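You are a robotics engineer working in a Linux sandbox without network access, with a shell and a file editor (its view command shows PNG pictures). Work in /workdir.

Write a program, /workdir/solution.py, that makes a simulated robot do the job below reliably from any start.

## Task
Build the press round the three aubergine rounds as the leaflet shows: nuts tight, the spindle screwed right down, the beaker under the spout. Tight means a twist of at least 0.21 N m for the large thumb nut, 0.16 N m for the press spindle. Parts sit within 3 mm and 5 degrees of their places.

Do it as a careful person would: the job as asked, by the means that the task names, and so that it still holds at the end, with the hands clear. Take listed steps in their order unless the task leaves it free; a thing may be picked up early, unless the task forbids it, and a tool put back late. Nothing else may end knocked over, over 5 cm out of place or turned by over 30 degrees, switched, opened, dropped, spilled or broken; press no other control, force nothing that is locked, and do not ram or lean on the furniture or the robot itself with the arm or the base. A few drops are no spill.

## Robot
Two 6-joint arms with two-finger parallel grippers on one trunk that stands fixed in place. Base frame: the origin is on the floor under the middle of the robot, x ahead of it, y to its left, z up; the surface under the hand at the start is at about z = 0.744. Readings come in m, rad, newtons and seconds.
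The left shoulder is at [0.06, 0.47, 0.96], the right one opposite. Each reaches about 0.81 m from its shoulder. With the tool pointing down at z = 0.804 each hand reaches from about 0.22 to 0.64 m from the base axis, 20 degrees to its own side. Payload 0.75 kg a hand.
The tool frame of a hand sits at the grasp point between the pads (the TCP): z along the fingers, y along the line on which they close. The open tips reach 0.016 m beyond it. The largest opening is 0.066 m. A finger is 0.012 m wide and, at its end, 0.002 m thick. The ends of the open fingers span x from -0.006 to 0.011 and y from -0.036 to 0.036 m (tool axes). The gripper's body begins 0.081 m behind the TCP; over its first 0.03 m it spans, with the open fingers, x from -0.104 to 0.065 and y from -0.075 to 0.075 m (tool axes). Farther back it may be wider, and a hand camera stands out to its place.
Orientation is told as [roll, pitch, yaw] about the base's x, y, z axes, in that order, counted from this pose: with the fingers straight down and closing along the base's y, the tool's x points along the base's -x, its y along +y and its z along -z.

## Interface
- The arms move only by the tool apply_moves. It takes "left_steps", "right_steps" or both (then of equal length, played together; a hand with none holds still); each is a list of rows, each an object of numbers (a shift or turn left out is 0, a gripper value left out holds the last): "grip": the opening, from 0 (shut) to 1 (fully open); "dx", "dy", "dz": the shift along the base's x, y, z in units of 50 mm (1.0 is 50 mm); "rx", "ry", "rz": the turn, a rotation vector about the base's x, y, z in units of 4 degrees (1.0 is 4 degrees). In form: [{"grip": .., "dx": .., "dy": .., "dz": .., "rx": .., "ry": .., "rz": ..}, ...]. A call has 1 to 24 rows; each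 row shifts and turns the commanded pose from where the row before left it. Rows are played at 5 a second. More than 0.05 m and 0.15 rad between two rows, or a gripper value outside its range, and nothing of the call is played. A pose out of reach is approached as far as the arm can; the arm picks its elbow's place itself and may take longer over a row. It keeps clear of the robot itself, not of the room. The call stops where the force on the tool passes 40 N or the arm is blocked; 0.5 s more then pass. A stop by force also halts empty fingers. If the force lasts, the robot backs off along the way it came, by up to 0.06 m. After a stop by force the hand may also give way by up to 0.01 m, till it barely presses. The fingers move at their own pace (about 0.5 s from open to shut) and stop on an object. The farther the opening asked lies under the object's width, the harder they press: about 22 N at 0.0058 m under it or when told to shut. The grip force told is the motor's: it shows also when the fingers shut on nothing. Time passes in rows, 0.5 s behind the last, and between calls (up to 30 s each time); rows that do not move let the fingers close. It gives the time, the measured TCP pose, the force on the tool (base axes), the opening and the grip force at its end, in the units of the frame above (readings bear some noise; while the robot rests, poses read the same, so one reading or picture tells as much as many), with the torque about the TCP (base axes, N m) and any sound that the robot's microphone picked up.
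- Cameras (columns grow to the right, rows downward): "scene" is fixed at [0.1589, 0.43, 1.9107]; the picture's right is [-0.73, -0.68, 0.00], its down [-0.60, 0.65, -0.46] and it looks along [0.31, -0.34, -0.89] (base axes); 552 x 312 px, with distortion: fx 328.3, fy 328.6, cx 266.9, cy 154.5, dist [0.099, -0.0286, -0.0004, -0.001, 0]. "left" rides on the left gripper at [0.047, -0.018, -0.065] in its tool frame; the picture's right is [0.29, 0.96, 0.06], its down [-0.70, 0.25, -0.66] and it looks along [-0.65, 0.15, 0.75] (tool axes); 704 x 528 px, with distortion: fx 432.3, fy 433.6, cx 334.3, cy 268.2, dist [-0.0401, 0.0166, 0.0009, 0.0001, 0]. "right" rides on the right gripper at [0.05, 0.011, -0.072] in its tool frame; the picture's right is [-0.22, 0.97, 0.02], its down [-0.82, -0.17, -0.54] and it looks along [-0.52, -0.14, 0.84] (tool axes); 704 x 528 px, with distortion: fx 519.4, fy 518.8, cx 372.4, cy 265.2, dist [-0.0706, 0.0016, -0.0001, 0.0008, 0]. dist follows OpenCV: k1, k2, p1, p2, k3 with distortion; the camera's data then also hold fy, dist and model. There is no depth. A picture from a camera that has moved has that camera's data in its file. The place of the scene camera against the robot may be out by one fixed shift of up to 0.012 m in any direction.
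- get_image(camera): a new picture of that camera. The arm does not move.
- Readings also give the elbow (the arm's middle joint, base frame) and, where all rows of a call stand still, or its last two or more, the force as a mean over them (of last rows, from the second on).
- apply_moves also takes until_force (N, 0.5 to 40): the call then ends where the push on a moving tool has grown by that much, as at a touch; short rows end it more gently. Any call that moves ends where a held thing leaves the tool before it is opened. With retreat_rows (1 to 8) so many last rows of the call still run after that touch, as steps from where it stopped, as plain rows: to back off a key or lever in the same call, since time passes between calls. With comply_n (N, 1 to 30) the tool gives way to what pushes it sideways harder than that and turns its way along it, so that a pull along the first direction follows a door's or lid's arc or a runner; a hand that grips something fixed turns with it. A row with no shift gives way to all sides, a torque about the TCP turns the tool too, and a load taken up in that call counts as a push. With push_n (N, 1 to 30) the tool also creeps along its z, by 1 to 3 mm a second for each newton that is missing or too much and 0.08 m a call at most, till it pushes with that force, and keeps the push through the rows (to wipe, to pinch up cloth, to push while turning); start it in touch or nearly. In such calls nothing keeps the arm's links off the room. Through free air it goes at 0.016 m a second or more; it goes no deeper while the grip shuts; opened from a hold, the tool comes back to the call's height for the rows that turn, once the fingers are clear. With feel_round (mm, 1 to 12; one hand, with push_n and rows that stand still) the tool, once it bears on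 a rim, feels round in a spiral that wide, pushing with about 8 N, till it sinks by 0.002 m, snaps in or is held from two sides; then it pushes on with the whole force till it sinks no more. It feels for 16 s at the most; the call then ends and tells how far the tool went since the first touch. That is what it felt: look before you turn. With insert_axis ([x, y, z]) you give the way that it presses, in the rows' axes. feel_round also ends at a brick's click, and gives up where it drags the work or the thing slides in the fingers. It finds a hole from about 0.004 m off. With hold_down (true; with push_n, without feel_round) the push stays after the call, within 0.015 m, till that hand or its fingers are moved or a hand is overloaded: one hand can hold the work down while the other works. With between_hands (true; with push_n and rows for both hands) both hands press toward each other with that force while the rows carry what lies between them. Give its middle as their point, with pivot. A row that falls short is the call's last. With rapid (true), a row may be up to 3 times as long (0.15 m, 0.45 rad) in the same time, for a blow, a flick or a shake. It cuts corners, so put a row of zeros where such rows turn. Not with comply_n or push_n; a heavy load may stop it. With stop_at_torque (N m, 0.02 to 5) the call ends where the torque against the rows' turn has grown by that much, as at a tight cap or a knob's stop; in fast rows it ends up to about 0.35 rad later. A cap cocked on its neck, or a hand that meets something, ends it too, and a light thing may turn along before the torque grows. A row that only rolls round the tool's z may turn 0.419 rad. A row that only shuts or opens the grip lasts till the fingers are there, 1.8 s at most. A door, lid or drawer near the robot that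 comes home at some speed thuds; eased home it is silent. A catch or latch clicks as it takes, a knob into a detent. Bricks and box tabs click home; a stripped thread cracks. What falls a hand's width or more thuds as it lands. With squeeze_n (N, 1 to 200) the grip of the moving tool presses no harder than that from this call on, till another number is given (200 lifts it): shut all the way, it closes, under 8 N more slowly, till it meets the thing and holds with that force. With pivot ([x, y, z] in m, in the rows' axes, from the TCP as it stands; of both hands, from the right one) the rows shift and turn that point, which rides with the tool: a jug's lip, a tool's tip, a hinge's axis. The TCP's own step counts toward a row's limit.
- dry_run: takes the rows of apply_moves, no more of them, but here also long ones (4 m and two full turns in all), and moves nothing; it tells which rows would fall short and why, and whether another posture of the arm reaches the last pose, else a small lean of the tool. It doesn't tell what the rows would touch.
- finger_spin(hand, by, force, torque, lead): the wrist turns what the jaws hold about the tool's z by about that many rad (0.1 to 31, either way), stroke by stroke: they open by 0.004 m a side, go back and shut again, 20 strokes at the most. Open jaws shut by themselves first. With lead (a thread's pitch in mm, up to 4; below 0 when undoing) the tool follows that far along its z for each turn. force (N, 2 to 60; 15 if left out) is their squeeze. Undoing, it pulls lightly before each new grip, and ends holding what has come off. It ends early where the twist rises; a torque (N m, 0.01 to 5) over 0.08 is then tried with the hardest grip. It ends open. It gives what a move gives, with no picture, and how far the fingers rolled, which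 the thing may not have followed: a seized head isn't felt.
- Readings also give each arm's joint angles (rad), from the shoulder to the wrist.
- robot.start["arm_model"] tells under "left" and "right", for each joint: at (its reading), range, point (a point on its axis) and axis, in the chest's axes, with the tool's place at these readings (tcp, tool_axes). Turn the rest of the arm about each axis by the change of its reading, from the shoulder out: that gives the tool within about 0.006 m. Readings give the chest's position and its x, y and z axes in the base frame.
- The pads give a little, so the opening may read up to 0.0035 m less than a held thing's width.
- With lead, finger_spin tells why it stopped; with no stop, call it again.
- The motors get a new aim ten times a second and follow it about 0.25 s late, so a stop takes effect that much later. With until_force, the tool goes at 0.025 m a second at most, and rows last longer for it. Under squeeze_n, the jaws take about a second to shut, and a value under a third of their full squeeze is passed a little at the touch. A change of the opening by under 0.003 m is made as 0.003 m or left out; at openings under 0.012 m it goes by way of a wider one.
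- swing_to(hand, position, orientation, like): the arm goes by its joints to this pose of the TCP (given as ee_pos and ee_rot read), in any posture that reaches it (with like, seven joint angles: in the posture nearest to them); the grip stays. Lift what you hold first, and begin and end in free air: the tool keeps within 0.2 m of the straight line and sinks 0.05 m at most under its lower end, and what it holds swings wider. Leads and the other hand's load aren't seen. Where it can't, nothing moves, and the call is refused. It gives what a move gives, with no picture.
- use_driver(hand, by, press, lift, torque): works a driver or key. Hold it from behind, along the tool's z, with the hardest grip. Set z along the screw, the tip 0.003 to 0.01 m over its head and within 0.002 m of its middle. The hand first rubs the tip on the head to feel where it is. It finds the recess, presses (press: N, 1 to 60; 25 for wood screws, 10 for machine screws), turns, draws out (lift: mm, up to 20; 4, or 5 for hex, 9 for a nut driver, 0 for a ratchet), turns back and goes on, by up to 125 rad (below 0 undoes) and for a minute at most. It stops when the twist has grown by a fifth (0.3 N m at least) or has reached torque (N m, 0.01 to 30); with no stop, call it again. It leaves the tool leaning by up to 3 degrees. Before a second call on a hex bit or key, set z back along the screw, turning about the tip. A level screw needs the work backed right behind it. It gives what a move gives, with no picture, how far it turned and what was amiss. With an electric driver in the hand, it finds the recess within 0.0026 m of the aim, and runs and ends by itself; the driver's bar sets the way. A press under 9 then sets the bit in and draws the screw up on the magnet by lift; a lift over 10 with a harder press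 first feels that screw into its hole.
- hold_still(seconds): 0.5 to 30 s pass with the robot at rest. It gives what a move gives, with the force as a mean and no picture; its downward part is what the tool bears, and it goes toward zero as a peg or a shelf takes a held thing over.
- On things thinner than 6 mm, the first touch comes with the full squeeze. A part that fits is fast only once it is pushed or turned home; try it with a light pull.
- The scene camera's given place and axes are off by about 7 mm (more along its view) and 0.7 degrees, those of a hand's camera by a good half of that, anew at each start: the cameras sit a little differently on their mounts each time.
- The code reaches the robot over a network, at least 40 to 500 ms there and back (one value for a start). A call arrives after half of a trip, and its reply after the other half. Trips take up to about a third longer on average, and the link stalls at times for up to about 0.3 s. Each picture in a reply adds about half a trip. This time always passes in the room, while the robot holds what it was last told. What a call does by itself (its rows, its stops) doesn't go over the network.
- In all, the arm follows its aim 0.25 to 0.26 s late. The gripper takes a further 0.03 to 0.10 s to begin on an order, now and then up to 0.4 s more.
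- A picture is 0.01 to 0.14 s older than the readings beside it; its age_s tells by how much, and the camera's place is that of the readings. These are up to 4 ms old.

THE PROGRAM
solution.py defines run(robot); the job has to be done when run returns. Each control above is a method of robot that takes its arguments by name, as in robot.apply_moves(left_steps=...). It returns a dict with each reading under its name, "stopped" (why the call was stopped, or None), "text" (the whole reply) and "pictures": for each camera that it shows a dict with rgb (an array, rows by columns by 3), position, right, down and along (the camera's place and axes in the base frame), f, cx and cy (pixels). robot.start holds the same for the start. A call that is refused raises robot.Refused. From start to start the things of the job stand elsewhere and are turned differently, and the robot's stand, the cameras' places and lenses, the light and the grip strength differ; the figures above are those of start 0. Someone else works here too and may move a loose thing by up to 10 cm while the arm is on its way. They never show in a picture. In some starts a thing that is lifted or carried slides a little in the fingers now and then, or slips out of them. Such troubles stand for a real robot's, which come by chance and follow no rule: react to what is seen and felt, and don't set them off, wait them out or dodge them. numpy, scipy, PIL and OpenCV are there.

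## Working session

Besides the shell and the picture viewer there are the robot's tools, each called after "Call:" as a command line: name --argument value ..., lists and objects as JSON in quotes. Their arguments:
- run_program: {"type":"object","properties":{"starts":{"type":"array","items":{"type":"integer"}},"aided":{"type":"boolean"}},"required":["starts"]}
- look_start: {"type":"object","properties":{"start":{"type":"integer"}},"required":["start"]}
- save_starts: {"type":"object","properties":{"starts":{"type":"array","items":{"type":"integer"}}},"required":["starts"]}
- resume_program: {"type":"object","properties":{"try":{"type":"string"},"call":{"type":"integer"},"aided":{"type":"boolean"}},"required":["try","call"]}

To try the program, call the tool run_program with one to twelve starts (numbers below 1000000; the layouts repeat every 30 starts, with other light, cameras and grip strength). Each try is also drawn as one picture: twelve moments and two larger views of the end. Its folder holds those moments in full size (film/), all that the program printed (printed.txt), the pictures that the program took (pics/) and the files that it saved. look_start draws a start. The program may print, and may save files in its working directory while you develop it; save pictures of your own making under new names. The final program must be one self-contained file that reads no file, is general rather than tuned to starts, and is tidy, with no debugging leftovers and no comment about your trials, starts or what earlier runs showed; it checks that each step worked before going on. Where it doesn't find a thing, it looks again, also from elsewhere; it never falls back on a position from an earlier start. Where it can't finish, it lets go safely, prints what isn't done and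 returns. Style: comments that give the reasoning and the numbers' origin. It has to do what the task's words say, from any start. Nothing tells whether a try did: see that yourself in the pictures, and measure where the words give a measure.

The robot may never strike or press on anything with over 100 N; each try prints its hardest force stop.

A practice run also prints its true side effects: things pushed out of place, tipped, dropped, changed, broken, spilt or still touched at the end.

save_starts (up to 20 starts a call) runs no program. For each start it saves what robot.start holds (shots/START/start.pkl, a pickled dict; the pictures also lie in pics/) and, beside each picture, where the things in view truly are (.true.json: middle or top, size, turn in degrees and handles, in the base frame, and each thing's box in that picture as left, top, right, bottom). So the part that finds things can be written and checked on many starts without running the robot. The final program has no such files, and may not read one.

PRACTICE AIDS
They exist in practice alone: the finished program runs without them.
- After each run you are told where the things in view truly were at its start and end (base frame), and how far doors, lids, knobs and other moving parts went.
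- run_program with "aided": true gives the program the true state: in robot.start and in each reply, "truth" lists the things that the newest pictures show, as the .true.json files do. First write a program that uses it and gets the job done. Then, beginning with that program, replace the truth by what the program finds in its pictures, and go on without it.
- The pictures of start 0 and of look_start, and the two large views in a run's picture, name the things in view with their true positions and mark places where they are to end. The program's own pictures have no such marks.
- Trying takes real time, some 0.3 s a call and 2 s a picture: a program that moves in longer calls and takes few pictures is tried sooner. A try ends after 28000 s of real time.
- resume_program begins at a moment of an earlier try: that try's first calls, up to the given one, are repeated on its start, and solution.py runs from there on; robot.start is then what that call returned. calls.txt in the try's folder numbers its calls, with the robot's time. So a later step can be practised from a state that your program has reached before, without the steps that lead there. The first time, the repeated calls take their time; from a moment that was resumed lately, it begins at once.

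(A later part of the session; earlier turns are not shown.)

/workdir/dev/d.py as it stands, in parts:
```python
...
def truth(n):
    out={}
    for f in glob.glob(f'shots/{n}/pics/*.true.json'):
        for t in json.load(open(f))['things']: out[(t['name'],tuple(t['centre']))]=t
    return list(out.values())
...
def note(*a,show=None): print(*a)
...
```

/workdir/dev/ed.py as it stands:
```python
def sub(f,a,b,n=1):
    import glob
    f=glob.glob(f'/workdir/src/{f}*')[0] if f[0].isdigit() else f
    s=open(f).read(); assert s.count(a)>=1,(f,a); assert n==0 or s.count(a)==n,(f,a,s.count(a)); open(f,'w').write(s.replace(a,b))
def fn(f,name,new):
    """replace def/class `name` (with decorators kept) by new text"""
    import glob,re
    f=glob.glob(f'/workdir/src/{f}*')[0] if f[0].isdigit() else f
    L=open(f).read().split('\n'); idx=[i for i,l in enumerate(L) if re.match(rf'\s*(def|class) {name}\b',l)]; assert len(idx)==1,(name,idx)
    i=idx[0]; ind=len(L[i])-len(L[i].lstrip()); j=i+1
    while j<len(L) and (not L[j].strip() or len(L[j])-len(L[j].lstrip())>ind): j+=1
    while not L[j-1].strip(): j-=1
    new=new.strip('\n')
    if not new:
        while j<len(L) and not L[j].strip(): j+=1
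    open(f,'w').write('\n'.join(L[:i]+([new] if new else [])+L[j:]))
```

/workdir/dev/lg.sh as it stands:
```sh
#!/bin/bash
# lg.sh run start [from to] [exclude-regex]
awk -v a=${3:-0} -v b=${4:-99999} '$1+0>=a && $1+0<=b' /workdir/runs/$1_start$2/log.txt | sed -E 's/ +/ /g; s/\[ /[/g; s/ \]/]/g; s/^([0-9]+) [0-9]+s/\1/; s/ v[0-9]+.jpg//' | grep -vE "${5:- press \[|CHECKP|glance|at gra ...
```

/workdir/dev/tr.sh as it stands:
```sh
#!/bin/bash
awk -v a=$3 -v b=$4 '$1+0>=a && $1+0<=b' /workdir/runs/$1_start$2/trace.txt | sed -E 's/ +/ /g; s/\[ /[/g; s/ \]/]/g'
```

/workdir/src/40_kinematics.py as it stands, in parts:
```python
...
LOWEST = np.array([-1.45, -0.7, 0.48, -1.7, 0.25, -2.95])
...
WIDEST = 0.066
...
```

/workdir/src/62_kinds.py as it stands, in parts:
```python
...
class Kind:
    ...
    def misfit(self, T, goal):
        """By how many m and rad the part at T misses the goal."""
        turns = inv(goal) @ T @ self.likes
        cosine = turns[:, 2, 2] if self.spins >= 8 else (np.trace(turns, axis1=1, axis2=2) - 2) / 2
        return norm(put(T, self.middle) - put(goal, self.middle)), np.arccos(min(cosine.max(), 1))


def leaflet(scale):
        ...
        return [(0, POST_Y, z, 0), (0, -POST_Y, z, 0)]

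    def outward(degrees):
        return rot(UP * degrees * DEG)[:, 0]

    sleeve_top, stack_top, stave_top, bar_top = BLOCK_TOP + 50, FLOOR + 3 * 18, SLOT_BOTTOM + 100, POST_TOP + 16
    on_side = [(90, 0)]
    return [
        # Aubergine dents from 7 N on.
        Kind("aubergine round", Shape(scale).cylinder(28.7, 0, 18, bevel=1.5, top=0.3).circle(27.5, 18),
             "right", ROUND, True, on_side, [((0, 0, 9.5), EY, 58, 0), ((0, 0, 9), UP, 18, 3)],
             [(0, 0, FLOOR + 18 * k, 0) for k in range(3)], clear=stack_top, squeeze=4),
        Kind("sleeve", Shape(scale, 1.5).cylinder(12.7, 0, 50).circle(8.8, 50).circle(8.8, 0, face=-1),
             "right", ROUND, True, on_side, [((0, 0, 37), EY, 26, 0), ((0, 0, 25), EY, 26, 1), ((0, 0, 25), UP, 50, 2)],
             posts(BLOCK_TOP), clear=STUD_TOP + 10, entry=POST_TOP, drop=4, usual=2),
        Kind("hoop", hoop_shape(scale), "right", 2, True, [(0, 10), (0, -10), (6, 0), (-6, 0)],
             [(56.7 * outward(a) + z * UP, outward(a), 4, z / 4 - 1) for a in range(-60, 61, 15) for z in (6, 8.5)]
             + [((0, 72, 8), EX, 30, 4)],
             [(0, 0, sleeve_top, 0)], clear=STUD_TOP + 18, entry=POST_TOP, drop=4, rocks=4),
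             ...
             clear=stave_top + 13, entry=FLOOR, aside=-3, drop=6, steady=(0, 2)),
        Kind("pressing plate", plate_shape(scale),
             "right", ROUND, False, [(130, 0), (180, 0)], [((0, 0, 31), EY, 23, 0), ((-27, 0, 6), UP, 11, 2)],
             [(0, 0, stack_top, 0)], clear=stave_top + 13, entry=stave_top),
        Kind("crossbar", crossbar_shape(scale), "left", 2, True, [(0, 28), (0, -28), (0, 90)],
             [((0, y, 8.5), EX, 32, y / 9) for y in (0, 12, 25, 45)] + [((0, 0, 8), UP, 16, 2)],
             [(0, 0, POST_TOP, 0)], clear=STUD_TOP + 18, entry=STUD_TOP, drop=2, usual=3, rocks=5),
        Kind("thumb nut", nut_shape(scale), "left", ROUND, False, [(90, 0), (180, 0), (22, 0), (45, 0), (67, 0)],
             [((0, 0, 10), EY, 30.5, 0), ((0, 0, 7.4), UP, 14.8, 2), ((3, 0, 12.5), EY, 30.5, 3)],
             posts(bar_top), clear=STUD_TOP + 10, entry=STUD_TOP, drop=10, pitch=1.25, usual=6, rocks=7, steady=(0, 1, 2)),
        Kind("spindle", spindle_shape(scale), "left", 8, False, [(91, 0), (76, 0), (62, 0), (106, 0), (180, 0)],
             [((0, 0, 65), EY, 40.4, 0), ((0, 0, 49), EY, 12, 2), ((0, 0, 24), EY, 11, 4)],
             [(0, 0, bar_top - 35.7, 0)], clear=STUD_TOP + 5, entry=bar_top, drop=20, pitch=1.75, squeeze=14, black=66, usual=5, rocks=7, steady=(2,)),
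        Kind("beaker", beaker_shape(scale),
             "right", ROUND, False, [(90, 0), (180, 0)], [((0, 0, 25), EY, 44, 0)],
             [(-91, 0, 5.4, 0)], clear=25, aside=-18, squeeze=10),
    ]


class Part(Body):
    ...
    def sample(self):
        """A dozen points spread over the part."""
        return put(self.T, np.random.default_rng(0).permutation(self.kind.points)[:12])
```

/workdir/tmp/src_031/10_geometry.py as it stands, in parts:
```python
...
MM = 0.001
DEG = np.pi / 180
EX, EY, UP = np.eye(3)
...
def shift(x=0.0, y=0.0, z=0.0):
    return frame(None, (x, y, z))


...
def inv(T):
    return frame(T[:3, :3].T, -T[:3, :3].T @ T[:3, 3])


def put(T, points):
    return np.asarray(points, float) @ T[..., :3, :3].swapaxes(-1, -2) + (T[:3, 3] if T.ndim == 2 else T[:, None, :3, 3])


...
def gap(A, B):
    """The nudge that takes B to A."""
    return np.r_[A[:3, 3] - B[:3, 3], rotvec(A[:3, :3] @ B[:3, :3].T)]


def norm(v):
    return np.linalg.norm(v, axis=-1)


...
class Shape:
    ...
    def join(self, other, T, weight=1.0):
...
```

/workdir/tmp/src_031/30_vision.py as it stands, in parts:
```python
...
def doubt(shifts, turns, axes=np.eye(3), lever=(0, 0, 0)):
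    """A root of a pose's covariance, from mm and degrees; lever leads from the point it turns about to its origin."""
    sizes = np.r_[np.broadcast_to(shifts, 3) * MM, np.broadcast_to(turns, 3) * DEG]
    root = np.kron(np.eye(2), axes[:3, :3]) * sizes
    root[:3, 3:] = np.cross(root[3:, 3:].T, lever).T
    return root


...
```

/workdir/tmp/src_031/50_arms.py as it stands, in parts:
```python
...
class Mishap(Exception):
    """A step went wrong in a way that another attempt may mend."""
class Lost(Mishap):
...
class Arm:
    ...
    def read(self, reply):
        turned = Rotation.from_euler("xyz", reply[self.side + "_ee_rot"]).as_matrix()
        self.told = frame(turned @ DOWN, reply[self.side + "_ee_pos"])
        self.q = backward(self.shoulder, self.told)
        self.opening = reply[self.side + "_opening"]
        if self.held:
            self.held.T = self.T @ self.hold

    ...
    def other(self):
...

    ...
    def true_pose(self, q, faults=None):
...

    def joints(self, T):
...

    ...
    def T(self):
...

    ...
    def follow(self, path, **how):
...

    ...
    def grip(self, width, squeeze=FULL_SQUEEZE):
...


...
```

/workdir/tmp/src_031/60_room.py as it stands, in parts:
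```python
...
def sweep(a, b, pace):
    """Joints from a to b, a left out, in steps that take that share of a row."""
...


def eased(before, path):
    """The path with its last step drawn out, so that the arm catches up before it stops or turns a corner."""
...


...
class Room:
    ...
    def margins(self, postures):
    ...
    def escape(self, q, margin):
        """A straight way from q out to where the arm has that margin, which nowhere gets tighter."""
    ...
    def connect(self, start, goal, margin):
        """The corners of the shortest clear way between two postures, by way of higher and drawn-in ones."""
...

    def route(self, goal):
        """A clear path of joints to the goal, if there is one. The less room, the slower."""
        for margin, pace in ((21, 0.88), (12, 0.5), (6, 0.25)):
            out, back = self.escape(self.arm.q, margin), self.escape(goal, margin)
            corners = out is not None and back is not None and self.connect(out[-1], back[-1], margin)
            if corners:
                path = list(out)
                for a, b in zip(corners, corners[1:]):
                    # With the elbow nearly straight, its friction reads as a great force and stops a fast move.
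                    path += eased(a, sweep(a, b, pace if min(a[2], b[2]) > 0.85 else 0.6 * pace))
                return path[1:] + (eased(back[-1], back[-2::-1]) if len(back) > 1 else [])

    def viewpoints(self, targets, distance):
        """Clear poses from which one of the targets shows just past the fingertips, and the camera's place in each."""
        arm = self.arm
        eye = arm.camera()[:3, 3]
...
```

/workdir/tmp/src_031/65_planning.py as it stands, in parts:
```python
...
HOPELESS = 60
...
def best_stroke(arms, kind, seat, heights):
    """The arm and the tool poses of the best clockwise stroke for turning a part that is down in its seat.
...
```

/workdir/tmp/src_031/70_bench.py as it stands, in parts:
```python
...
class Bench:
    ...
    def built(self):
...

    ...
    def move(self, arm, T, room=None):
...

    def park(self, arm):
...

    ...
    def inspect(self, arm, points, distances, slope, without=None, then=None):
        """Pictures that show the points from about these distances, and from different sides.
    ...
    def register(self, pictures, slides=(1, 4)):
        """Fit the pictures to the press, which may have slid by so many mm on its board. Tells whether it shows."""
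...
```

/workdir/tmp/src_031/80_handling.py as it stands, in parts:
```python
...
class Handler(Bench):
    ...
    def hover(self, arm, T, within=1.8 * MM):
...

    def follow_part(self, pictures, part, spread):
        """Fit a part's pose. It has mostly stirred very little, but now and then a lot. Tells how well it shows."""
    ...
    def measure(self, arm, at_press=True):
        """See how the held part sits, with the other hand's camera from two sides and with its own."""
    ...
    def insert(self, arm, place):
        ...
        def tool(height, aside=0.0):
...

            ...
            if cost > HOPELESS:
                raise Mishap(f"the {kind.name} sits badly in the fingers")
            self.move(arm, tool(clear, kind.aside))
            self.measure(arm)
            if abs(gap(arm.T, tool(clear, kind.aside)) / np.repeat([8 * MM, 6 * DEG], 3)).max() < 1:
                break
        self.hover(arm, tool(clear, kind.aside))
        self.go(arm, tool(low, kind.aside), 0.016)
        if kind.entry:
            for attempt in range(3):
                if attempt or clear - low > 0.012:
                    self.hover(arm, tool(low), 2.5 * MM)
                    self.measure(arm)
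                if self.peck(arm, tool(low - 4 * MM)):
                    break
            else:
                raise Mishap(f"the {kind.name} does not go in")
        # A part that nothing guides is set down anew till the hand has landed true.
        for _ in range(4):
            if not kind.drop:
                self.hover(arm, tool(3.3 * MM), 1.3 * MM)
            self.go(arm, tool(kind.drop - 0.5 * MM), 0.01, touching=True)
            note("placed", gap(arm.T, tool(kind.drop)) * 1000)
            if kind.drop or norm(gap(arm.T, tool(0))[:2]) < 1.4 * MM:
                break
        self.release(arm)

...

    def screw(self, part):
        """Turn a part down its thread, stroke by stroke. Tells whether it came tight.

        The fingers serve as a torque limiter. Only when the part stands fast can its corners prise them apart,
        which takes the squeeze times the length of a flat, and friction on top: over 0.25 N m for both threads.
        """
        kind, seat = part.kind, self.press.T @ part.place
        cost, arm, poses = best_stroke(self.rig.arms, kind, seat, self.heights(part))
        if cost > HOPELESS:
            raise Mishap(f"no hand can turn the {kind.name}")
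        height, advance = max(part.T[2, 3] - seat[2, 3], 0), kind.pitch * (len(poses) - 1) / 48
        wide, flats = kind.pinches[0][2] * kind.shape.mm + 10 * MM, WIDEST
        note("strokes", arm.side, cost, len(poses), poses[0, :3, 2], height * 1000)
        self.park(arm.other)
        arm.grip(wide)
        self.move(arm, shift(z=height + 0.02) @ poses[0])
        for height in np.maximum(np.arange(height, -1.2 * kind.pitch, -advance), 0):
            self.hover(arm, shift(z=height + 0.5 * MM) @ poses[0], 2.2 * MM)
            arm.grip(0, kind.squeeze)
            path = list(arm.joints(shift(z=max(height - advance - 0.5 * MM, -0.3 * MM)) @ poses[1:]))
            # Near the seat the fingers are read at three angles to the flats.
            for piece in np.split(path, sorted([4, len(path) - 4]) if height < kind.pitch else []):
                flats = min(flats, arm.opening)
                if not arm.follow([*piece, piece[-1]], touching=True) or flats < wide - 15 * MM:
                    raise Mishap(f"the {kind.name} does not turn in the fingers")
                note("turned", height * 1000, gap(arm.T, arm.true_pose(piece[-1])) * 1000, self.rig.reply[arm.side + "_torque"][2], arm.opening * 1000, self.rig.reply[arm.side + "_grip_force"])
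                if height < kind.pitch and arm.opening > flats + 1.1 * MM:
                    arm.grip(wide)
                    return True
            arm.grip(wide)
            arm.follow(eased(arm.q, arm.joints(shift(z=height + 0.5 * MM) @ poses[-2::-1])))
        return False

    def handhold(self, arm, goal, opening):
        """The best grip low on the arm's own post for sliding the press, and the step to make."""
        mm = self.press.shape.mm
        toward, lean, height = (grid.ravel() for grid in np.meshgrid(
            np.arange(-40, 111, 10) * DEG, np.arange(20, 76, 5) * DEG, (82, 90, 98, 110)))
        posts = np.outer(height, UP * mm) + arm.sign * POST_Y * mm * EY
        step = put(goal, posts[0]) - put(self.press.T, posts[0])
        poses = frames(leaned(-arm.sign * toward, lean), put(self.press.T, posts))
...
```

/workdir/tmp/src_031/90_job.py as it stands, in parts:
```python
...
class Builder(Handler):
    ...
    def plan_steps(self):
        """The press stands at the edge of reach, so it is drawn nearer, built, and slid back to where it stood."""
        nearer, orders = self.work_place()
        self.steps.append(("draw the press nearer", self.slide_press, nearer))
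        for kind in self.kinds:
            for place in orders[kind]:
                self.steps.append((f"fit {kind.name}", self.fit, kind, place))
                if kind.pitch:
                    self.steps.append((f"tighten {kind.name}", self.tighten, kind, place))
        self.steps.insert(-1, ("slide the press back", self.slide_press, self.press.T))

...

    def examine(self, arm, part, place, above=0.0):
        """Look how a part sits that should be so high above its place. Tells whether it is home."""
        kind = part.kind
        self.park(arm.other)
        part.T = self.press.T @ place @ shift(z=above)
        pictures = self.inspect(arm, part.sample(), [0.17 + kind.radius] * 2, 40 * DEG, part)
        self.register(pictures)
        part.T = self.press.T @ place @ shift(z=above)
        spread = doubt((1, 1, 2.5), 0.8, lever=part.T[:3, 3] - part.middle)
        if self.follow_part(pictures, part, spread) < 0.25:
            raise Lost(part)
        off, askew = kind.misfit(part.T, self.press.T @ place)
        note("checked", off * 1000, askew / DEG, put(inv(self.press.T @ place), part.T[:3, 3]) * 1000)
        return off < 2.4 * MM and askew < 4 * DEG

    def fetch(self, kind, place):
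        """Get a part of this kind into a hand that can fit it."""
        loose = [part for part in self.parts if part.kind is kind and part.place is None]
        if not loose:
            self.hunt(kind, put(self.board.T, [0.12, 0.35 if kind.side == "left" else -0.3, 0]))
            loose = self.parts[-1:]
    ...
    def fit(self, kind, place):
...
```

View /workdir/tmp/a.png

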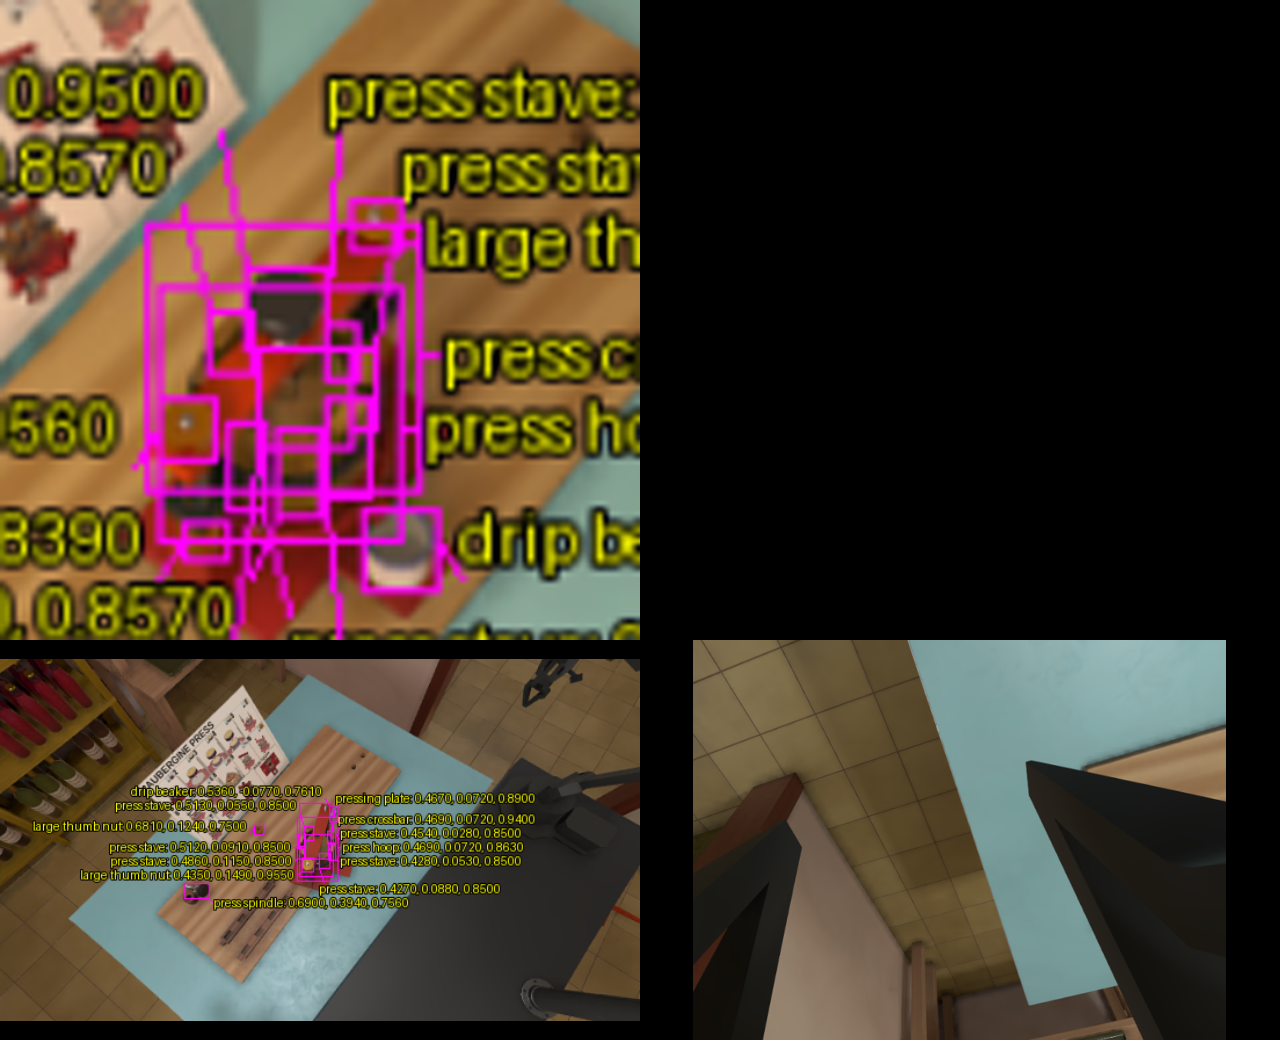

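```bash
cd /workdir; W=170 dev/lg.sh 031 0 1249 1310 'CHECKP|glance'; dev/tr.sh 031 0 1292 1300 | cut -c1-70; dev/lg.sh 031 21 160 183 'CHECKP|glance'; grep -n 'checked 2.076' runs/031*/log.txt
```

```text
1249 press [0.28 -0.05 0. -0. -0.01 -3.22] [0.46 0.57] [-0.1 0.09 -0.16 -0.63 1.28 0.29] [-0.04 -0.07 -0.05 0.71 1.23 0.57] 
1249 followed spindle [0.47 0.44 0.41] [-1.11 0.31 0.15 -4.49 1.51 310.51]
1249 checked 1.185 0.263 [-0.99 0.58 0.15] 
1249 NEXT slide the press back 
1254 handhold left [-0.16 -0.89 -0.42] 0.315 [0.55 -1.15 0.57 -5.56 -4.33 1.87] 
1258 handhold right [0.15 0.85 -0.5] 0.195 [1.33 0.11 0. 0.49 4.1 -1.68] 
1261 slid [93.37 -4.11 -0. 70.75 -7.5 -0.] [99.92 -4.07 0.06 73.98 -8.69 0.06] [([-27.3, 9.3, 7.8], 0.0221), ([-23.4, -12.6, 6.7], 0.0221)] 
1262 slid [101.39 -4.33 -0. 74.28 -8.42 -0.] [99.92 -4.07 0.06 73.98 -8.69 0.06] [([-31.5, 11.9, 10.2], 0.0221), ([-20.9, -10.9, 3.9], 0.0219)] 
1263 slid [101.13 -4.22 -0. 73.91 -8.33 -0.] [99.92 -4.07 0.06 73.98 -8.69 0.06] [([16.4, -4.1, -4.3], 0.0221), ([20.0, 9.5, -7.7], 0.0221)] 
1272 press [0.33 0.12 -0.01 0.01 0.01 0.32] [0.5 0.61] [-0.02 -0.21 0.71 0.12 -3.05 -2.25] [0.02 0.21 0.35 -0.2 0.24 2.94] 
1272 NEXT fit beaker 
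1277 followed beaker [0.56] [-0.19 0.5 -0.82 0.31 0.06 0.15]
1279 plan beaker right 0.772 41.312 [0.61 0. -0.79] [0.31 0.53 -0.79] False 
1281 at grasp [-1.28 0.82 -0.06 5.48 2.94 0.28] 
1282 gripped 40.700 41.312 [-1.35 -0.24 -1.45 -3.03 2.1 -3.13] 
1283 turn 0.372 
1291 press [-0.77 -1.02 -0. -0. 0. 1.2] [0.52 0.46 0.51] [0.03 -0.13 0.06 0.78 0.09 -0.5] [-0.28 0.35 0.14 1.73 -0.06 -0.91] [0.63 0.28 0.31 -1.73 -2.41 0.9] 
1291 followed beaker [0.49 0.44 0.41] [0.03 -0.43 2.74 -3.99 1.9 0.02]
1298 placed [0.42 1.29 1.31 2.85 -1.05 6.17] 
1307 press [-0.31 -0.77 0. -0. 0.01 2.72] [0.46 0.57] [-0.47 0.24 0.21 -0.08 -1.71 -0.91] [0.62 0.14 -0.82 -0.25 0.37 -0.08] 
1307 followed beaker [0.59] [0.75 1.6 -0.27 -5.21 20.39 0.11]
1307 checked 2.045 1.206 [0.9 1.53 -0.27] 
1307 NEXT [] 
1292 2784 r 2 F 1 [-1.7 -0.95 -1.76 -3.46 1.44 2.62] dq [1.34 -1.54 8.
1293 2785 r 2 F 1 [-0.33 0.09 -1.15 0.79 5.25 -4.76] dq [0.2 2.73 -2.8
1294 2786 r 2 F 1 [-0.39 -0.49 -0.24 1.6 -0.89 -0.43] dq [0.14 -1.98 5
1295 2787 r 3 F 1 [-1.76 0.21 -1.15 -1.73 0.89 3.51] dq [2.24 -0.51 4.
1296 2788 r 2 F 1 [0.18 0.71 0.9 -1.2 -0.71 -2.72] dq [1.46 1.27 -6.06
1297 2789 r 2 F 1 [0.27 0.4 0.88 -3.03 -2.22 -1.57] dq [1.42 0.85 -5.0
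1298 2790 r 2 T 1 [0.42 1.29 1.81 2.85 -1.05 6.17] dq [-0.8 -0.94 -3.8
1300 2792 r 5 F 1 [-0.66 1.83 3.9 7.86 2.1 5.36] dq [-0. -5.92 -1.48 1
167 press [0.05 0.14 0. 0.01 -0. -0.86] [0.57 0.62 0.66] [-0.31 -0.09 -0.64 -0.39 0.38 -0.11] [-0.01 0.54 -0.33 -2.44 -0.97 -1.17]
167 followed aubergine round [0.64] [-0.05 -0.23 -0.4 -0.27 10.22 0.38]
174 placed [-0.13 -0.01 0.62 0.92 -3.05 -1.4] 
183 press [-0.14 -0.23 0. 0.01 0. 0.94] [0.61 0.6] [-0.46 -0.12 -0.63 -1.38 -0.14 -0.35] [0.53 0.23 -0.29 0.7 -0.75 -0.66] 
183 followed aubergine round [0.6] [-0.09 -0.66 0.02 1.11 -1.57 0.]
183 checked 0.674 0.110 [-0.24 -0.62 0.02] 
183 NEXT fit aubergine round 
runs/031_start3/log.txt:54:181 533s checked 2.076 0.051 [0.62 1.99 0.1 ] 
```

```bash
cd /workdir; cat dev/th.py; tail -1 runs/031_start21/truth.txt; cat > dev/ro.py <<'E'
import sys,ast,collections,numpy as np,glob
np.set_printoptions(precision=1,suppress=True,linewidth=200)
for st in sys.argv[2:]:
    D=collections.defaultdict(list)
    for l in open(f'runs/{sys.argv[1]}_start{st}/truth.txt'):
        c,t=l.split(' ',1); D[int(c)].append(ast.literal_eval(t))
    last={}; out=[]; ref=None
    for c,L in D.items():
        h=[t for t in L if 'hoop' in t['name'] and t['centre'][2]>.84 and t['centre'][2]<.88]
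        if not h: continue
        ref=np.array(h[0]['centre'])
        for t in L:
            d=(np.array(t['centre'])-ref)*1000
            if ('round' in t['name'] or 'plate' in t['name'] or 'hoop' in t['name']) and np.linalg.norm(d)<45:
                key=t['name'][-5]+str(round((d[2]+2)/17)); d=d if 'hoop' not in t['name'] else ref*1000
                if key not in last or abs(last[key]-d)[:2].max()>1.1: last[key]=d; out.append(f'{c}:{key}({d[0]:.1f},{d[1]:.1f})')
    print(st,' '.join(out))
E
python dev/ro.py 031 0 1 2 3 5 7 21
```

```text
#!/usr/bin/env python
# th.py run start name from to : changes in truth
import sys,numpy as np
run,s,name,a,b=sys.argv[1:6]; seen=[]; tol=float(sys.argv[6]) if len(sys.argv)>6 else 1.5
for l in open(f'/workdir/runs/{run}_start{s}/truth.txt'):
    n,d=l.split(' ',1)
    if name not in d or int(n)>int(b) or int(n)<int(a)-15: continue
    d=eval(d); k=np.r_[np.array(d['centre'])*1000,d.get('tilt',0)]
    if not any(abs(k-o).max()<tol for o in seen):
        seen.append(k)
        if int(n)>=int(a): print(n,d['name'].split()[-1],d['centre'],'yaw',d.get('yaw'),'tilt',d.get('tilt'))
931 {'name': 'press crossbar', 'centre': [0.452, 0.028, 0.937], 'size': [0.193, 0.03, 0.015], 'yaw': 104.0, 'tilt': 0, 'foot_top_z': [0.93, 0.945]}
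0 335:r-1(1.0,-1.0) 335:r-2(1.0,-1.0) 335:r0(1.0,-1.0) 335: 0(468.0,48.0) 781:p2(1.0,0.0) 1083:r-2(0.0,1.0) 1260:r0(-1.0,0.0) 1260:p2(-1.0,0.0) 1261: 0(550.0,41.0) 1262:r-1(-1.0,-1.0) 1262:r-2(-1.0,-1.0) 1262: 0(556.0,41.0)
1 344: 0(440.0,-235.0) 385:r0(0.0,0.0) 385:r-1(-1.0,0.0) 385:r-2(-1.0,-2.0) 385: 0(448.0,12.0) 740:p2(-1.0,-1.0) 913: 0(450.0,3.0) 921:r0(-2.0,5.0) 921:r-1(-2.0,4.0) 921:r-2(-2.0,2.0) 921: 0(448.0,9.0) 921:p2(-2.0,4.0) 931: 0(442.0,12.0) 938:r0(0.0,2.0) 938:r-1(-1.0,2.0) 938:r-2(0.0,0.0) 938: 0(444.0,8.0) 938:p2(0.0,1.0)
2 338:r0(0.0,0.0) 338:r-1(1.0,0.0) 338:r-2(0.0,0.0) 338: 0(468.0,81.0) 697:p2(-1.0,0.0) 784:p2(1.0,0.0) 849: 0(472.0,71.0) 857: 0(470.0,72.0) 858:r0(-2.0,0.0) 867:r-1(-1.0,0.0) 867:p2(-1.0,0.0) 874:r-2(-2.0,0.0)
3 347:r-2(0.0,1.0) 347:r-1(1.0,0.0) 347: 0(455.0,103.0) 348:r-2(-1.0,4.0) 348:r0(1.0,0.0) 638:r-1(0.0,2.0) 714:p2(-1.0,2.0) 805:p2(0.0,0.0) 873: 0(454.0,110.0) 878: 0(456.0,113.0) 885: 0(458.0,113.0)
5 338:r-1(0.0,0.0) 338:r-2(0.0,0.0) 338:r0(0.0,0.0) 338: 0(430.0,92.0) 692:p2(-2.0,0.0) 693:p2(-2.0,-2.0) 694:p2(1.0,0.0) 695:p2(-1.0,0.0) 897: 0(422.0,97.0)
7 330:r-2(1.0,0.0) 330:r-1(0.0,0.0) 330:r0(1.0,0.0) 330: 0(440.0,-14.0) 705:p2(0.0,1.0) 864: 0(441.0,-9.0) 872: 0(444.0,-7.0) 881: 0(446.0,-4.0) 881:p2(0.0,-1.0) 899: 0(446.0,-2.0)
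21 336:r-1(-1.0,0.0) 336:r0(0.0,1.0) 336:r-2(-1.0,0.0) 336: 0(444.0,24.0) 722:p2(0.0,1.0) 881: 0(444.0,26.0) 886: 0(455.0,16.0) 896:r-1(-2.0,5.0) 896:r0(-2.0,6.0) 896:r-2(-3.0,6.0) 896: 0(453.0,25.0) 896:p2(-3.0,4.0) 917: 0(452.0,29.0)
```

```bash
cd /workdir; python - <<'E'
import ast
last={}
for l in open('runs/031_start3/truth.txt'):
    c,t=l.split(' ',1); t=ast.literal_eval(t)
    if ('round' in t['name'] or 'hoop' in t['name'] or 'base' in t['name']) and .81<t['centre'][2]<.86 and abs(t['centre'][1]-.11)<.03:
        k=(t['name'],round((t['centre'][2]-.819)/.017)); v=(t['centre'],t['yaw'],t['tilt'])
        if last.get(k)!=v: last[k]=v; print(c,k[0][-5:],k[1],*v)
E
dev/lg.sh 031 3 110 225 'CHECKP|glance| press \['
```

```text
139 round 0 [0.454, 0.102, 0.821] 33.0 0
140 round 0 [0.454, 0.103, 0.82] 33.0 0
141 round 0 [0.454, 0.103, 0.819] 33.0 0
171 round 1 [0.455, 0.104, 0.844] -18.0 1
172 round 1 [0.454, 0.102, 0.839] -18.0 1
173 round 0 [0.454, 0.104, 0.819] 33.0 0
173 round 1 [0.455, 0.102, 0.836] -18.0 1
174 round 0 [0.454, 0.107, 0.819] 33.0 0
174 round 1 [0.454, 0.104, 0.836] -18.0 0
207 round 2 [0.454, 0.102, 0.854] -18.0 0
208 round 2 [0.454, 0.102, 0.856] -18.0 0
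209 round 2 [0.455, 0.103, 0.855] -18.0 1
210 round 2 [0.456, 0.103, 0.853] -18.0 0
211 round 1 [0.455, 0.104, 0.836] -17.0 0
211 round 2 [0.456, 0.102, 0.853] -17.0 0
347 round 2 [0.456, 0.103, 0.853] -18.0 0
348  hoop 2 [0.455, 0.103, 0.855] 112.0 0
389 round 1 [0.455, 0.104, 0.836] -18.0 0
638  hoop 2 [0.455, 0.102, 0.855] 112.0 0
805 round 1 [0.455, 0.104, 0.836] -17.0 0
805 round 2 [0.456, 0.103, 0.853] -17.0 0
805  hoop 2 [0.455, 0.103, 0.855] 112.0 0
811 round 2 [0.456, 0.103, 0.853] -18.0 0
811  hoop 2 [0.455, 0.102, 0.855] 112.0 0
812 round 1 [0.455, 0.104, 0.836] -18.0 0
817 round 0 [0.453, 0.107, 0.819] 33.0 0
817 round 1 [0.454, 0.104, 0.836] -17.0 0
817 round 2 [0.455, 0.103, 0.853] -17.0 0
817  hoop 2 [0.455, 0.103, 0.855] 113.0 0
818 round 0 [0.454, 0.107, 0.819] 33.0 0
830 round 0 [0.453, 0.107, 0.819] 33.0 0
830  hoop 2 [0.454, 0.103, 0.855] 113.0 0
836  hoop 2 [0.455, 0.103, 0.855] 113.0 0
850 round 0 [0.454, 0.107, 0.819] 33.0 0
865 round 2 [0.456, 0.103, 0.853] -17.0 0
872 round 0 [0.453, 0.107, 0.819] 33.0 0
872 round 2 [0.455, 0.103, 0.853] -17.0 0
873 round 0 [0.453, 0.115, 0.819] 31.0 0
873 round 1 [0.454, 0.111, 0.836] -20.0 0
873 round 2 [0.455, 0.11, 0.853] -20.0 0
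873  hoop 2 [0.454, 0.11, 0.855] 110.0 0
878 round 0 [0.456, 0.117, 0.819] 29.0 0
878 round 1 [0.456, 0.114, 0.836] -21.0 0
878 round 2 [0.457, 0.113, 0.853] -21.0 0
878  hoop 2 [0.456, 0.113, 0.855] 109.0 0
885 round 0 [0.458, 0.118, 0.819] 28.0 0
885 round 1 [0.458, 0.115, 0.836] -22.0 0
885 round 2 [0.459, 0.113, 0.853] -22.0 0
885  hoop 2 [0.458, 0.113, 0.855] 108.0 0
892 round 1 [0.459, 0.115, 0.836] -22.0 0
892 round 2 [0.46, 0.114, 0.853] -22.0 0
892  hoop 2 [0.459, 0.114, 0.855] 107.0 0
111 NEXT fit aubergine round 
119 followed aubergine round [0.62] [-1.05 -0.79 0.52 0.14 -0.4 -0.33]
125 plan aubergine round left 3.069 54.362 [0.61 0. -0.79] [0.53 -0.3 -0.79] False 
128 at grasp [-0.01 0.18 -1.15 1.03 -3.81 -2.15] 
129 gripped 52.100 54.362 [-0.29 -0.37 -1.18 0.86 1.24 -4.37] 
130 turn 1.279 
136 followed aubergine round [0.63] [0.31 0.12 1.48 0.55 -6.75 -2.18]
140 placed [-0.19 0.42 0.4 -0.65 -2.69 0.72] 
148 followed aubergine round [0.74] [-0.47 0.65 0.11 7.88 0.72 -0.01]
148 checked 0.755 0.453 [-0.18 0.78 0.11] 
148 NEXT fit aubergine round 
152 followed aubergine round [0.7] [-0.53 0.28 -0.33 0.49 -0.95 -2.11]
155 plan aubergine round right 3.137 54.362 [-0.71 0. -0.71] [0.5 -0.5 -0.71] False 
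158 at grasp [-1.26 -1.32 -2.55 -6.38 4.67 3.36] 
159 gripped 52.700 54.362 [-1.15 -1.31 -2.44 -5.18 6.28 1.4] 
160 turn 1.699 
168 followed aubergine round [0.62] [-1.12 -0.47 2.77 15.85 3.8 0.75]
173 placed [0.24 0.39 0.1 2.12 -4.67 3.4] 
181 followed aubergine round [0.67] [-0.21 2.07 0.1 0.89 0.06 -0.]
181 checked 2.076 0.051 [0.62 1.99 0.1] 
181 NEXT fit aubergine round 
188 followed aubergine round [0.65] [-0.82 0.51 -0.46 0.47 0.3 -0.01]
191 plan aubergine round right 3.010 54.362 [0.71 0. -0.71] [0.5 -0.5 -0.71] False 
193 at grasp [0.91 -1.26 -0.16 -1.62 0.5 0.76] 
194 gripped 52.900 54.362 [2.42 -1.26 -0.06 1.78 -2.04 1.] 
195 turn 1.557 
202 followed aubergine round [0.61] [-2.69 -1.06 0.54 -2.28 -1.13 -3.5]
209 placed [0.91 0.85 1.58 7.32 -3.33 5.64] 
219 followed aubergine round [0.64] [1.16 0.23 0.1 -0.35 -0.92 -0.]
219 checked 1.185 0.056 [1.16 -0.24 0.1] 
219 NEXT fit sleeve 
```

```bash
cd /workdir; cat > /tmp/e.py <<'E'
exec(open('/workdir/dev/ed.py').read())
sub('62','((0, 0, 9.5), EY, 58, 0)','((0, 0, 12), EY, 58, 0)')
sub('62','        # Aubergine dents from 7 N on.\n','        # Aubergine dents from 7 N on. It is held high up, or the fingertips would drag the round below.\n')
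sub('62','(-91, 0, 5.4, 0)','(-90.5, 0, 5.4, 0)')
sub('62','((3, 0, 12.5), EY, 30.5, 3)]','((3, 0, 12.5), EY, 30.5, 2),\n              ((4.5, 0, 14.5), EY, 30.5, 5)]')
# knee
sub('60','''    def route(self, goal):''','''    def unbend(self, q, goal, margin):
        """Corners by which to begin drawing in a nearly straight arm.

        If its shoulder rose while its elbow bent, their friction would add up to a reading of 40 N and stop it.
        So the shoulder goes first, and a little too far.
        """
        bend = min(goal[2], 1.05) - q[2]
        if q[2] > 0.85 or bend < 0.15:
            return []
        up = q - [0, 0.5 * bend + 0.05, 0.005, 0, 0, 0]
        bent = np.maximum(up + [0, 0.01, bend, 0, -0.5 * bend * np.cos(q[3]), 0], LOWEST)
        return [up, bent] if self.margins(np.r_[sweep(q, up, 0.2), sweep(up, bent, 0.2)]).min() >= margin else []

    def route(self, goal):''')
fn('60','route','''
    def route(self, goal):
        """A clear path of joints to the goal, if there is one. The less room, the slower."""
        for margin, pace in ((21, 0.88), (12, 0.5), (6, 0.25)):
            out, back = self.escape(self.arm.q, margin), self.escape(goal, margin)
            if out is None or back is None:
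                continue
            first = [out[-1], *self.unbend(out[-1], goal, margin)]
            rest = self.connect(first[-1], back[-1], margin)
            if rest:
                path = list(out)
                for a, b in itertools.pairwise(first + rest[1:]):
                    path += eased(a, sweep(a, b, pace if min(a[2], b[2]) > 0.85 else 0.6 * pace))
                return path[1:] + (eased(back[-1], back[-2::-1]) if len(back) > 1 else [])
''')
sub('80','''        if kind.entry:
            for attempt in range(3):
                if attempt or clear - low > 0.012:
                    self.hover(arm, tool(low), 2.5 * MM)
                    self.measure(arm)
                if self.peck(arm, tool(low - 4 * MM)):
                    break
            else:
                raise Mishap(f"the {kind.name} does not go in")
        # A part that nothing guides is set down anew till the hand has landed true.
        for _ in range(4):
''','''        if kind.entry:
            self.peck(arm, lambda height: tool(low - 4 * MM + height), measured=clear - low < 0.012)
        # A part that nothing guides is set down anew till the hand has landed true.
        for true_enough in (0.9, 1, 1.1, 1.3, 1.5):
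''')
sub('80','[:2]) < 1.4 * MM:','[:2]) < true_enough * MM:')
fn('80','peck','''
    def peck(self, arm, tool, measured):
        """Dab the part down till it goes into its fit. tool gives the pose that holds it so high above the mouth.

        Each dab lands a little off at random; where it was held up, the fit can't be, and the next goes
        where it is now likeliest. Dabs turn the part in the fingers, so it is measured anew after a few.
        """
        grid = np.moveaxis(np.mgrid[-4:4.1:0.2, -4:4.1:0.2], 0, -1) * MM
        belief = (1 + (norm(grid) / MM) ** 2) ** -2
        for attempt in range(5):
            if attempt or not measured:
                self.hover(arm, tool(4 * MM), 2.5 * MM)
                self.measure(arm)
            self.hover(arm, tool(4 * MM), 2.5 * MM)
            mouth, drift = tool(0), np.zeros(2)
            for _ in range(4):
                chance = cv2.GaussianBlur(belief, (0, 0), 3)
                aim = grid[np.unravel_index(chance.argmax(), chance.shape)]
                poses = [shift(*aim - drift, z * MM) @ mouth for z in (4, 4, 2, 0.5, -1, -3, -5, -5)]
                if not arm.follow(list(arm.joints(np.array(poses))), touching=True):
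                    raise Mishap(f"the {arm.side} arm was stopped")
                landed = put(arm.T @ arm.hold, np.zeros(3)) - put(mouth @ arm.hold, np.zeros(3))
                note("peck", aim * 1000, landed * 1000, self.rig.reply[arm.side + "_contact_force"])
                if landed[2] < -3 * MM:
                    return
                belief *= 1 - 0.85 * np.exp(-(norm(grid - landed[:2]) / (0.6 * MM)) ** 2)
                drift += 0.35 * np.clip(landed[:2] - aim, -2 * MM, 2 * MM)
        raise Mishap(f"the {arm.held.kind.name} does not go in")
''')
fn('80','screw','''
    def screw(self, part):
        """Turn a part down its thread, stroke by stroke. Tells whether it came tight."""
        kind, seat = part.kind, self.press.T @ part.place
        cost, arm, poses = best_stroke(self.rig.arms, kind, seat, self.heights(part))
        if cost > HOPELESS:
            raise Mishap(f"no hand can turn the {kind.name}")
        advance, width = kind.pitch * (len(poses) - 1) / 48, kind.pinches[0][2] * kind.shape.mm
        heights = np.maximum(np.arange(max(part.T[2, 3] - seat[2, 3], 0), -1.5 * kind.pitch, -advance), 0)
        note("strokes", arm.side, cost, len(poses), poses[0, :3, 2], heights[0] * 1000)
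        self.park(arm.other)
        arm.grip(width + 10 * MM)
        self.move(arm, shift(z=heights[0] + 0.02) @ poses[0])
        for height in heights:
            self.hover(arm, shift(z=height + 0.5 * MM) @ poses[0], 2.2 * MM)
            part.T = shift(z=height) @ seat
            path = arm.joints(shift(z=max(height - advance - 0.5 * MM, -0.3 * MM)) @ poses[1:])
            try:
                if self.stroke(arm, kind, width, path, near_seat=height - advance < kind.pitch / 2):
                    return True
            finally:
                arm.grip(width + 10 * MM)
            arm.follow(eased(arm.q, arm.joints(shift(z=height + 0.5 * MM) @ poses[-2::-1])))
        return False

    def stroke(self, arm, kind, width, path, near_seat):
        """Grip a part and turn it along the path. Tells whether it came tight.

        The fingers serve as a torque limiter. Only when the part stands fast can its corners prise them apart,
        which takes the squeeze times the length of a flat, and friction on top: over 0.25 N m for both threads.
        Near the seat they are read every 15 degrees; past a corner they would walk off and rock the press.
        """
        arm.grip(0, kind.squeeze)
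        flats = WIDEST
        for piece in np.split(path, len(path) // 2 if near_seat else 1):
            flats = min(flats, arm.opening)
            if flats < width - 5 * MM or not arm.follow([*piece, piece[-1]], touching=True):
                raise Mishap(f"the {kind.name} does not turn in the fingers")
            note("turned", gap(arm.T, arm.true_pose(piece[-1])) * 1000, self.rig.reply[arm.side + "_torque"][2], arm.opening * 1000, self.rig.reply[arm.side + "_grip_force"])
            if near_seat and arm.opening > flats + 0.7 * MM:
                return True
        return False
''')
sub('80','''            part.T = shift(z=height) @ seat
''','''            part.T = shift(z=height) @ seat
            note("stroke", height * 1000)
''')
sub('62','drop=10, pitch=1.25, usual=6','drop=10, pitch=1.25, squeeze=22, usual=6')
sub('90','''            for place in orders[kind]:
                self.steps.append((f"fit {kind.name}", self.fit, kind, place))
''','''            for count, place in enumerate(orders[kind], 1):
                self.steps.append((f"fit {kind.name}", self.fill, kind, orders[kind][:count]))
''')
fn('90','examine','''
    def examine(self, arm, part, place, above=0.0):
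        """Look how a part sits that should be so high above its place, and any that it is stacked on."""
        self.park(arm.other)
        part.T = self.press.T @ place @ shift(z=above)
        below = [other for other in self.built[1:] if other is not part and other.kind is part.kind
                 and norm(other.middle - part.middle)[None].max() < 0.06 and norm((other.middle - part.middle)[:2]) < 0.01]
        pictures = self.inspect(arm, part.sample(), [0.17 + part.kind.radius] * 2, 40 * DEG, part)
        self.register(pictures)
        part.T = self.press.T @ place @ shift(z=above)
        for seen in (part, *below):
            if self.follow_part(pictures, seen, doubt((1, 1, 2.5), 0.8, lever=seen.T[:3, 3] - seen.middle)) < 0.25:
                raise Lost(seen)

    def is_home(self, part, place):
        """The task allows 3 mm and 5 degrees; the pictures are good to about 0.4 mm."""
        off, askew = part.kind.misfit(part.T, self.press.T @ place)
        note("checked", off * 1000, askew / DEG, put(inv(self.press.T @ place), part.T[:3, 3]) * 1000)
        return off < 2.2 * MM and askew < 4 * DEG
''')
E
python /tmp/e.py; sed -n '1,60p' src/10_geometry.py
```

```text
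import itertools
from functools import cache, cached_property, lru_cache

import cv2
import numpy as np
from scipy.sparse.csgraph import dijkstra
from scipy.spatial import cKDTree
from scipy.spatial.transform import Rotation

MM = 0.001
DEG = np.pi / 180
EX, EY, UP = np.eye(3)


# ---------------------------------------------------------------- geometry

def frame(R=None, p=(0, 0, 0)):
    T = np.eye(4)
    if R is not None:
        T[:3, :3] = R
    T[:3, 3] = p
    return T


def shift(x=0.0, y=0.0, z=0.0):
    return frame(None, (x, y, z))


def rot(v):
    return cv2.Rodrigues(np.array(v, float))[0]


def rotvec(R):
    return Rotation.from_matrix(R[:3, :3]).as_rotvec()


def turn(axis, angle):
    return frame(rot(np.multiply(axis, angle)))


def inv(T):
    return frame(T[:3, :3].T, -T[:3, :3].T @ T[:3, 3])


def put(T, points):
    return np.asarray(points, float) @ T[..., :3, :3].swapaxes(-1, -2) + (T[:3, 3] if T.ndim == 2 else T[:, None, :3, 3])


def nudged(T, x):
    """T shifted by x[:3] and turned by x[3:] about its own origin, in the outer axes."""
    return frame(rot(x[3:6]) @ T[:3, :3], T[:3, 3] + x[:3])


def gap(A, B):
    """The nudge that takes B to A."""
    return np.r_[A[:3, 3] - B[:3, 3], rotvec(A[:3, :3] @ B[:3, :3].T)]


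def norm(v):
    return np.linalg.norm(v, axis=-1)
```

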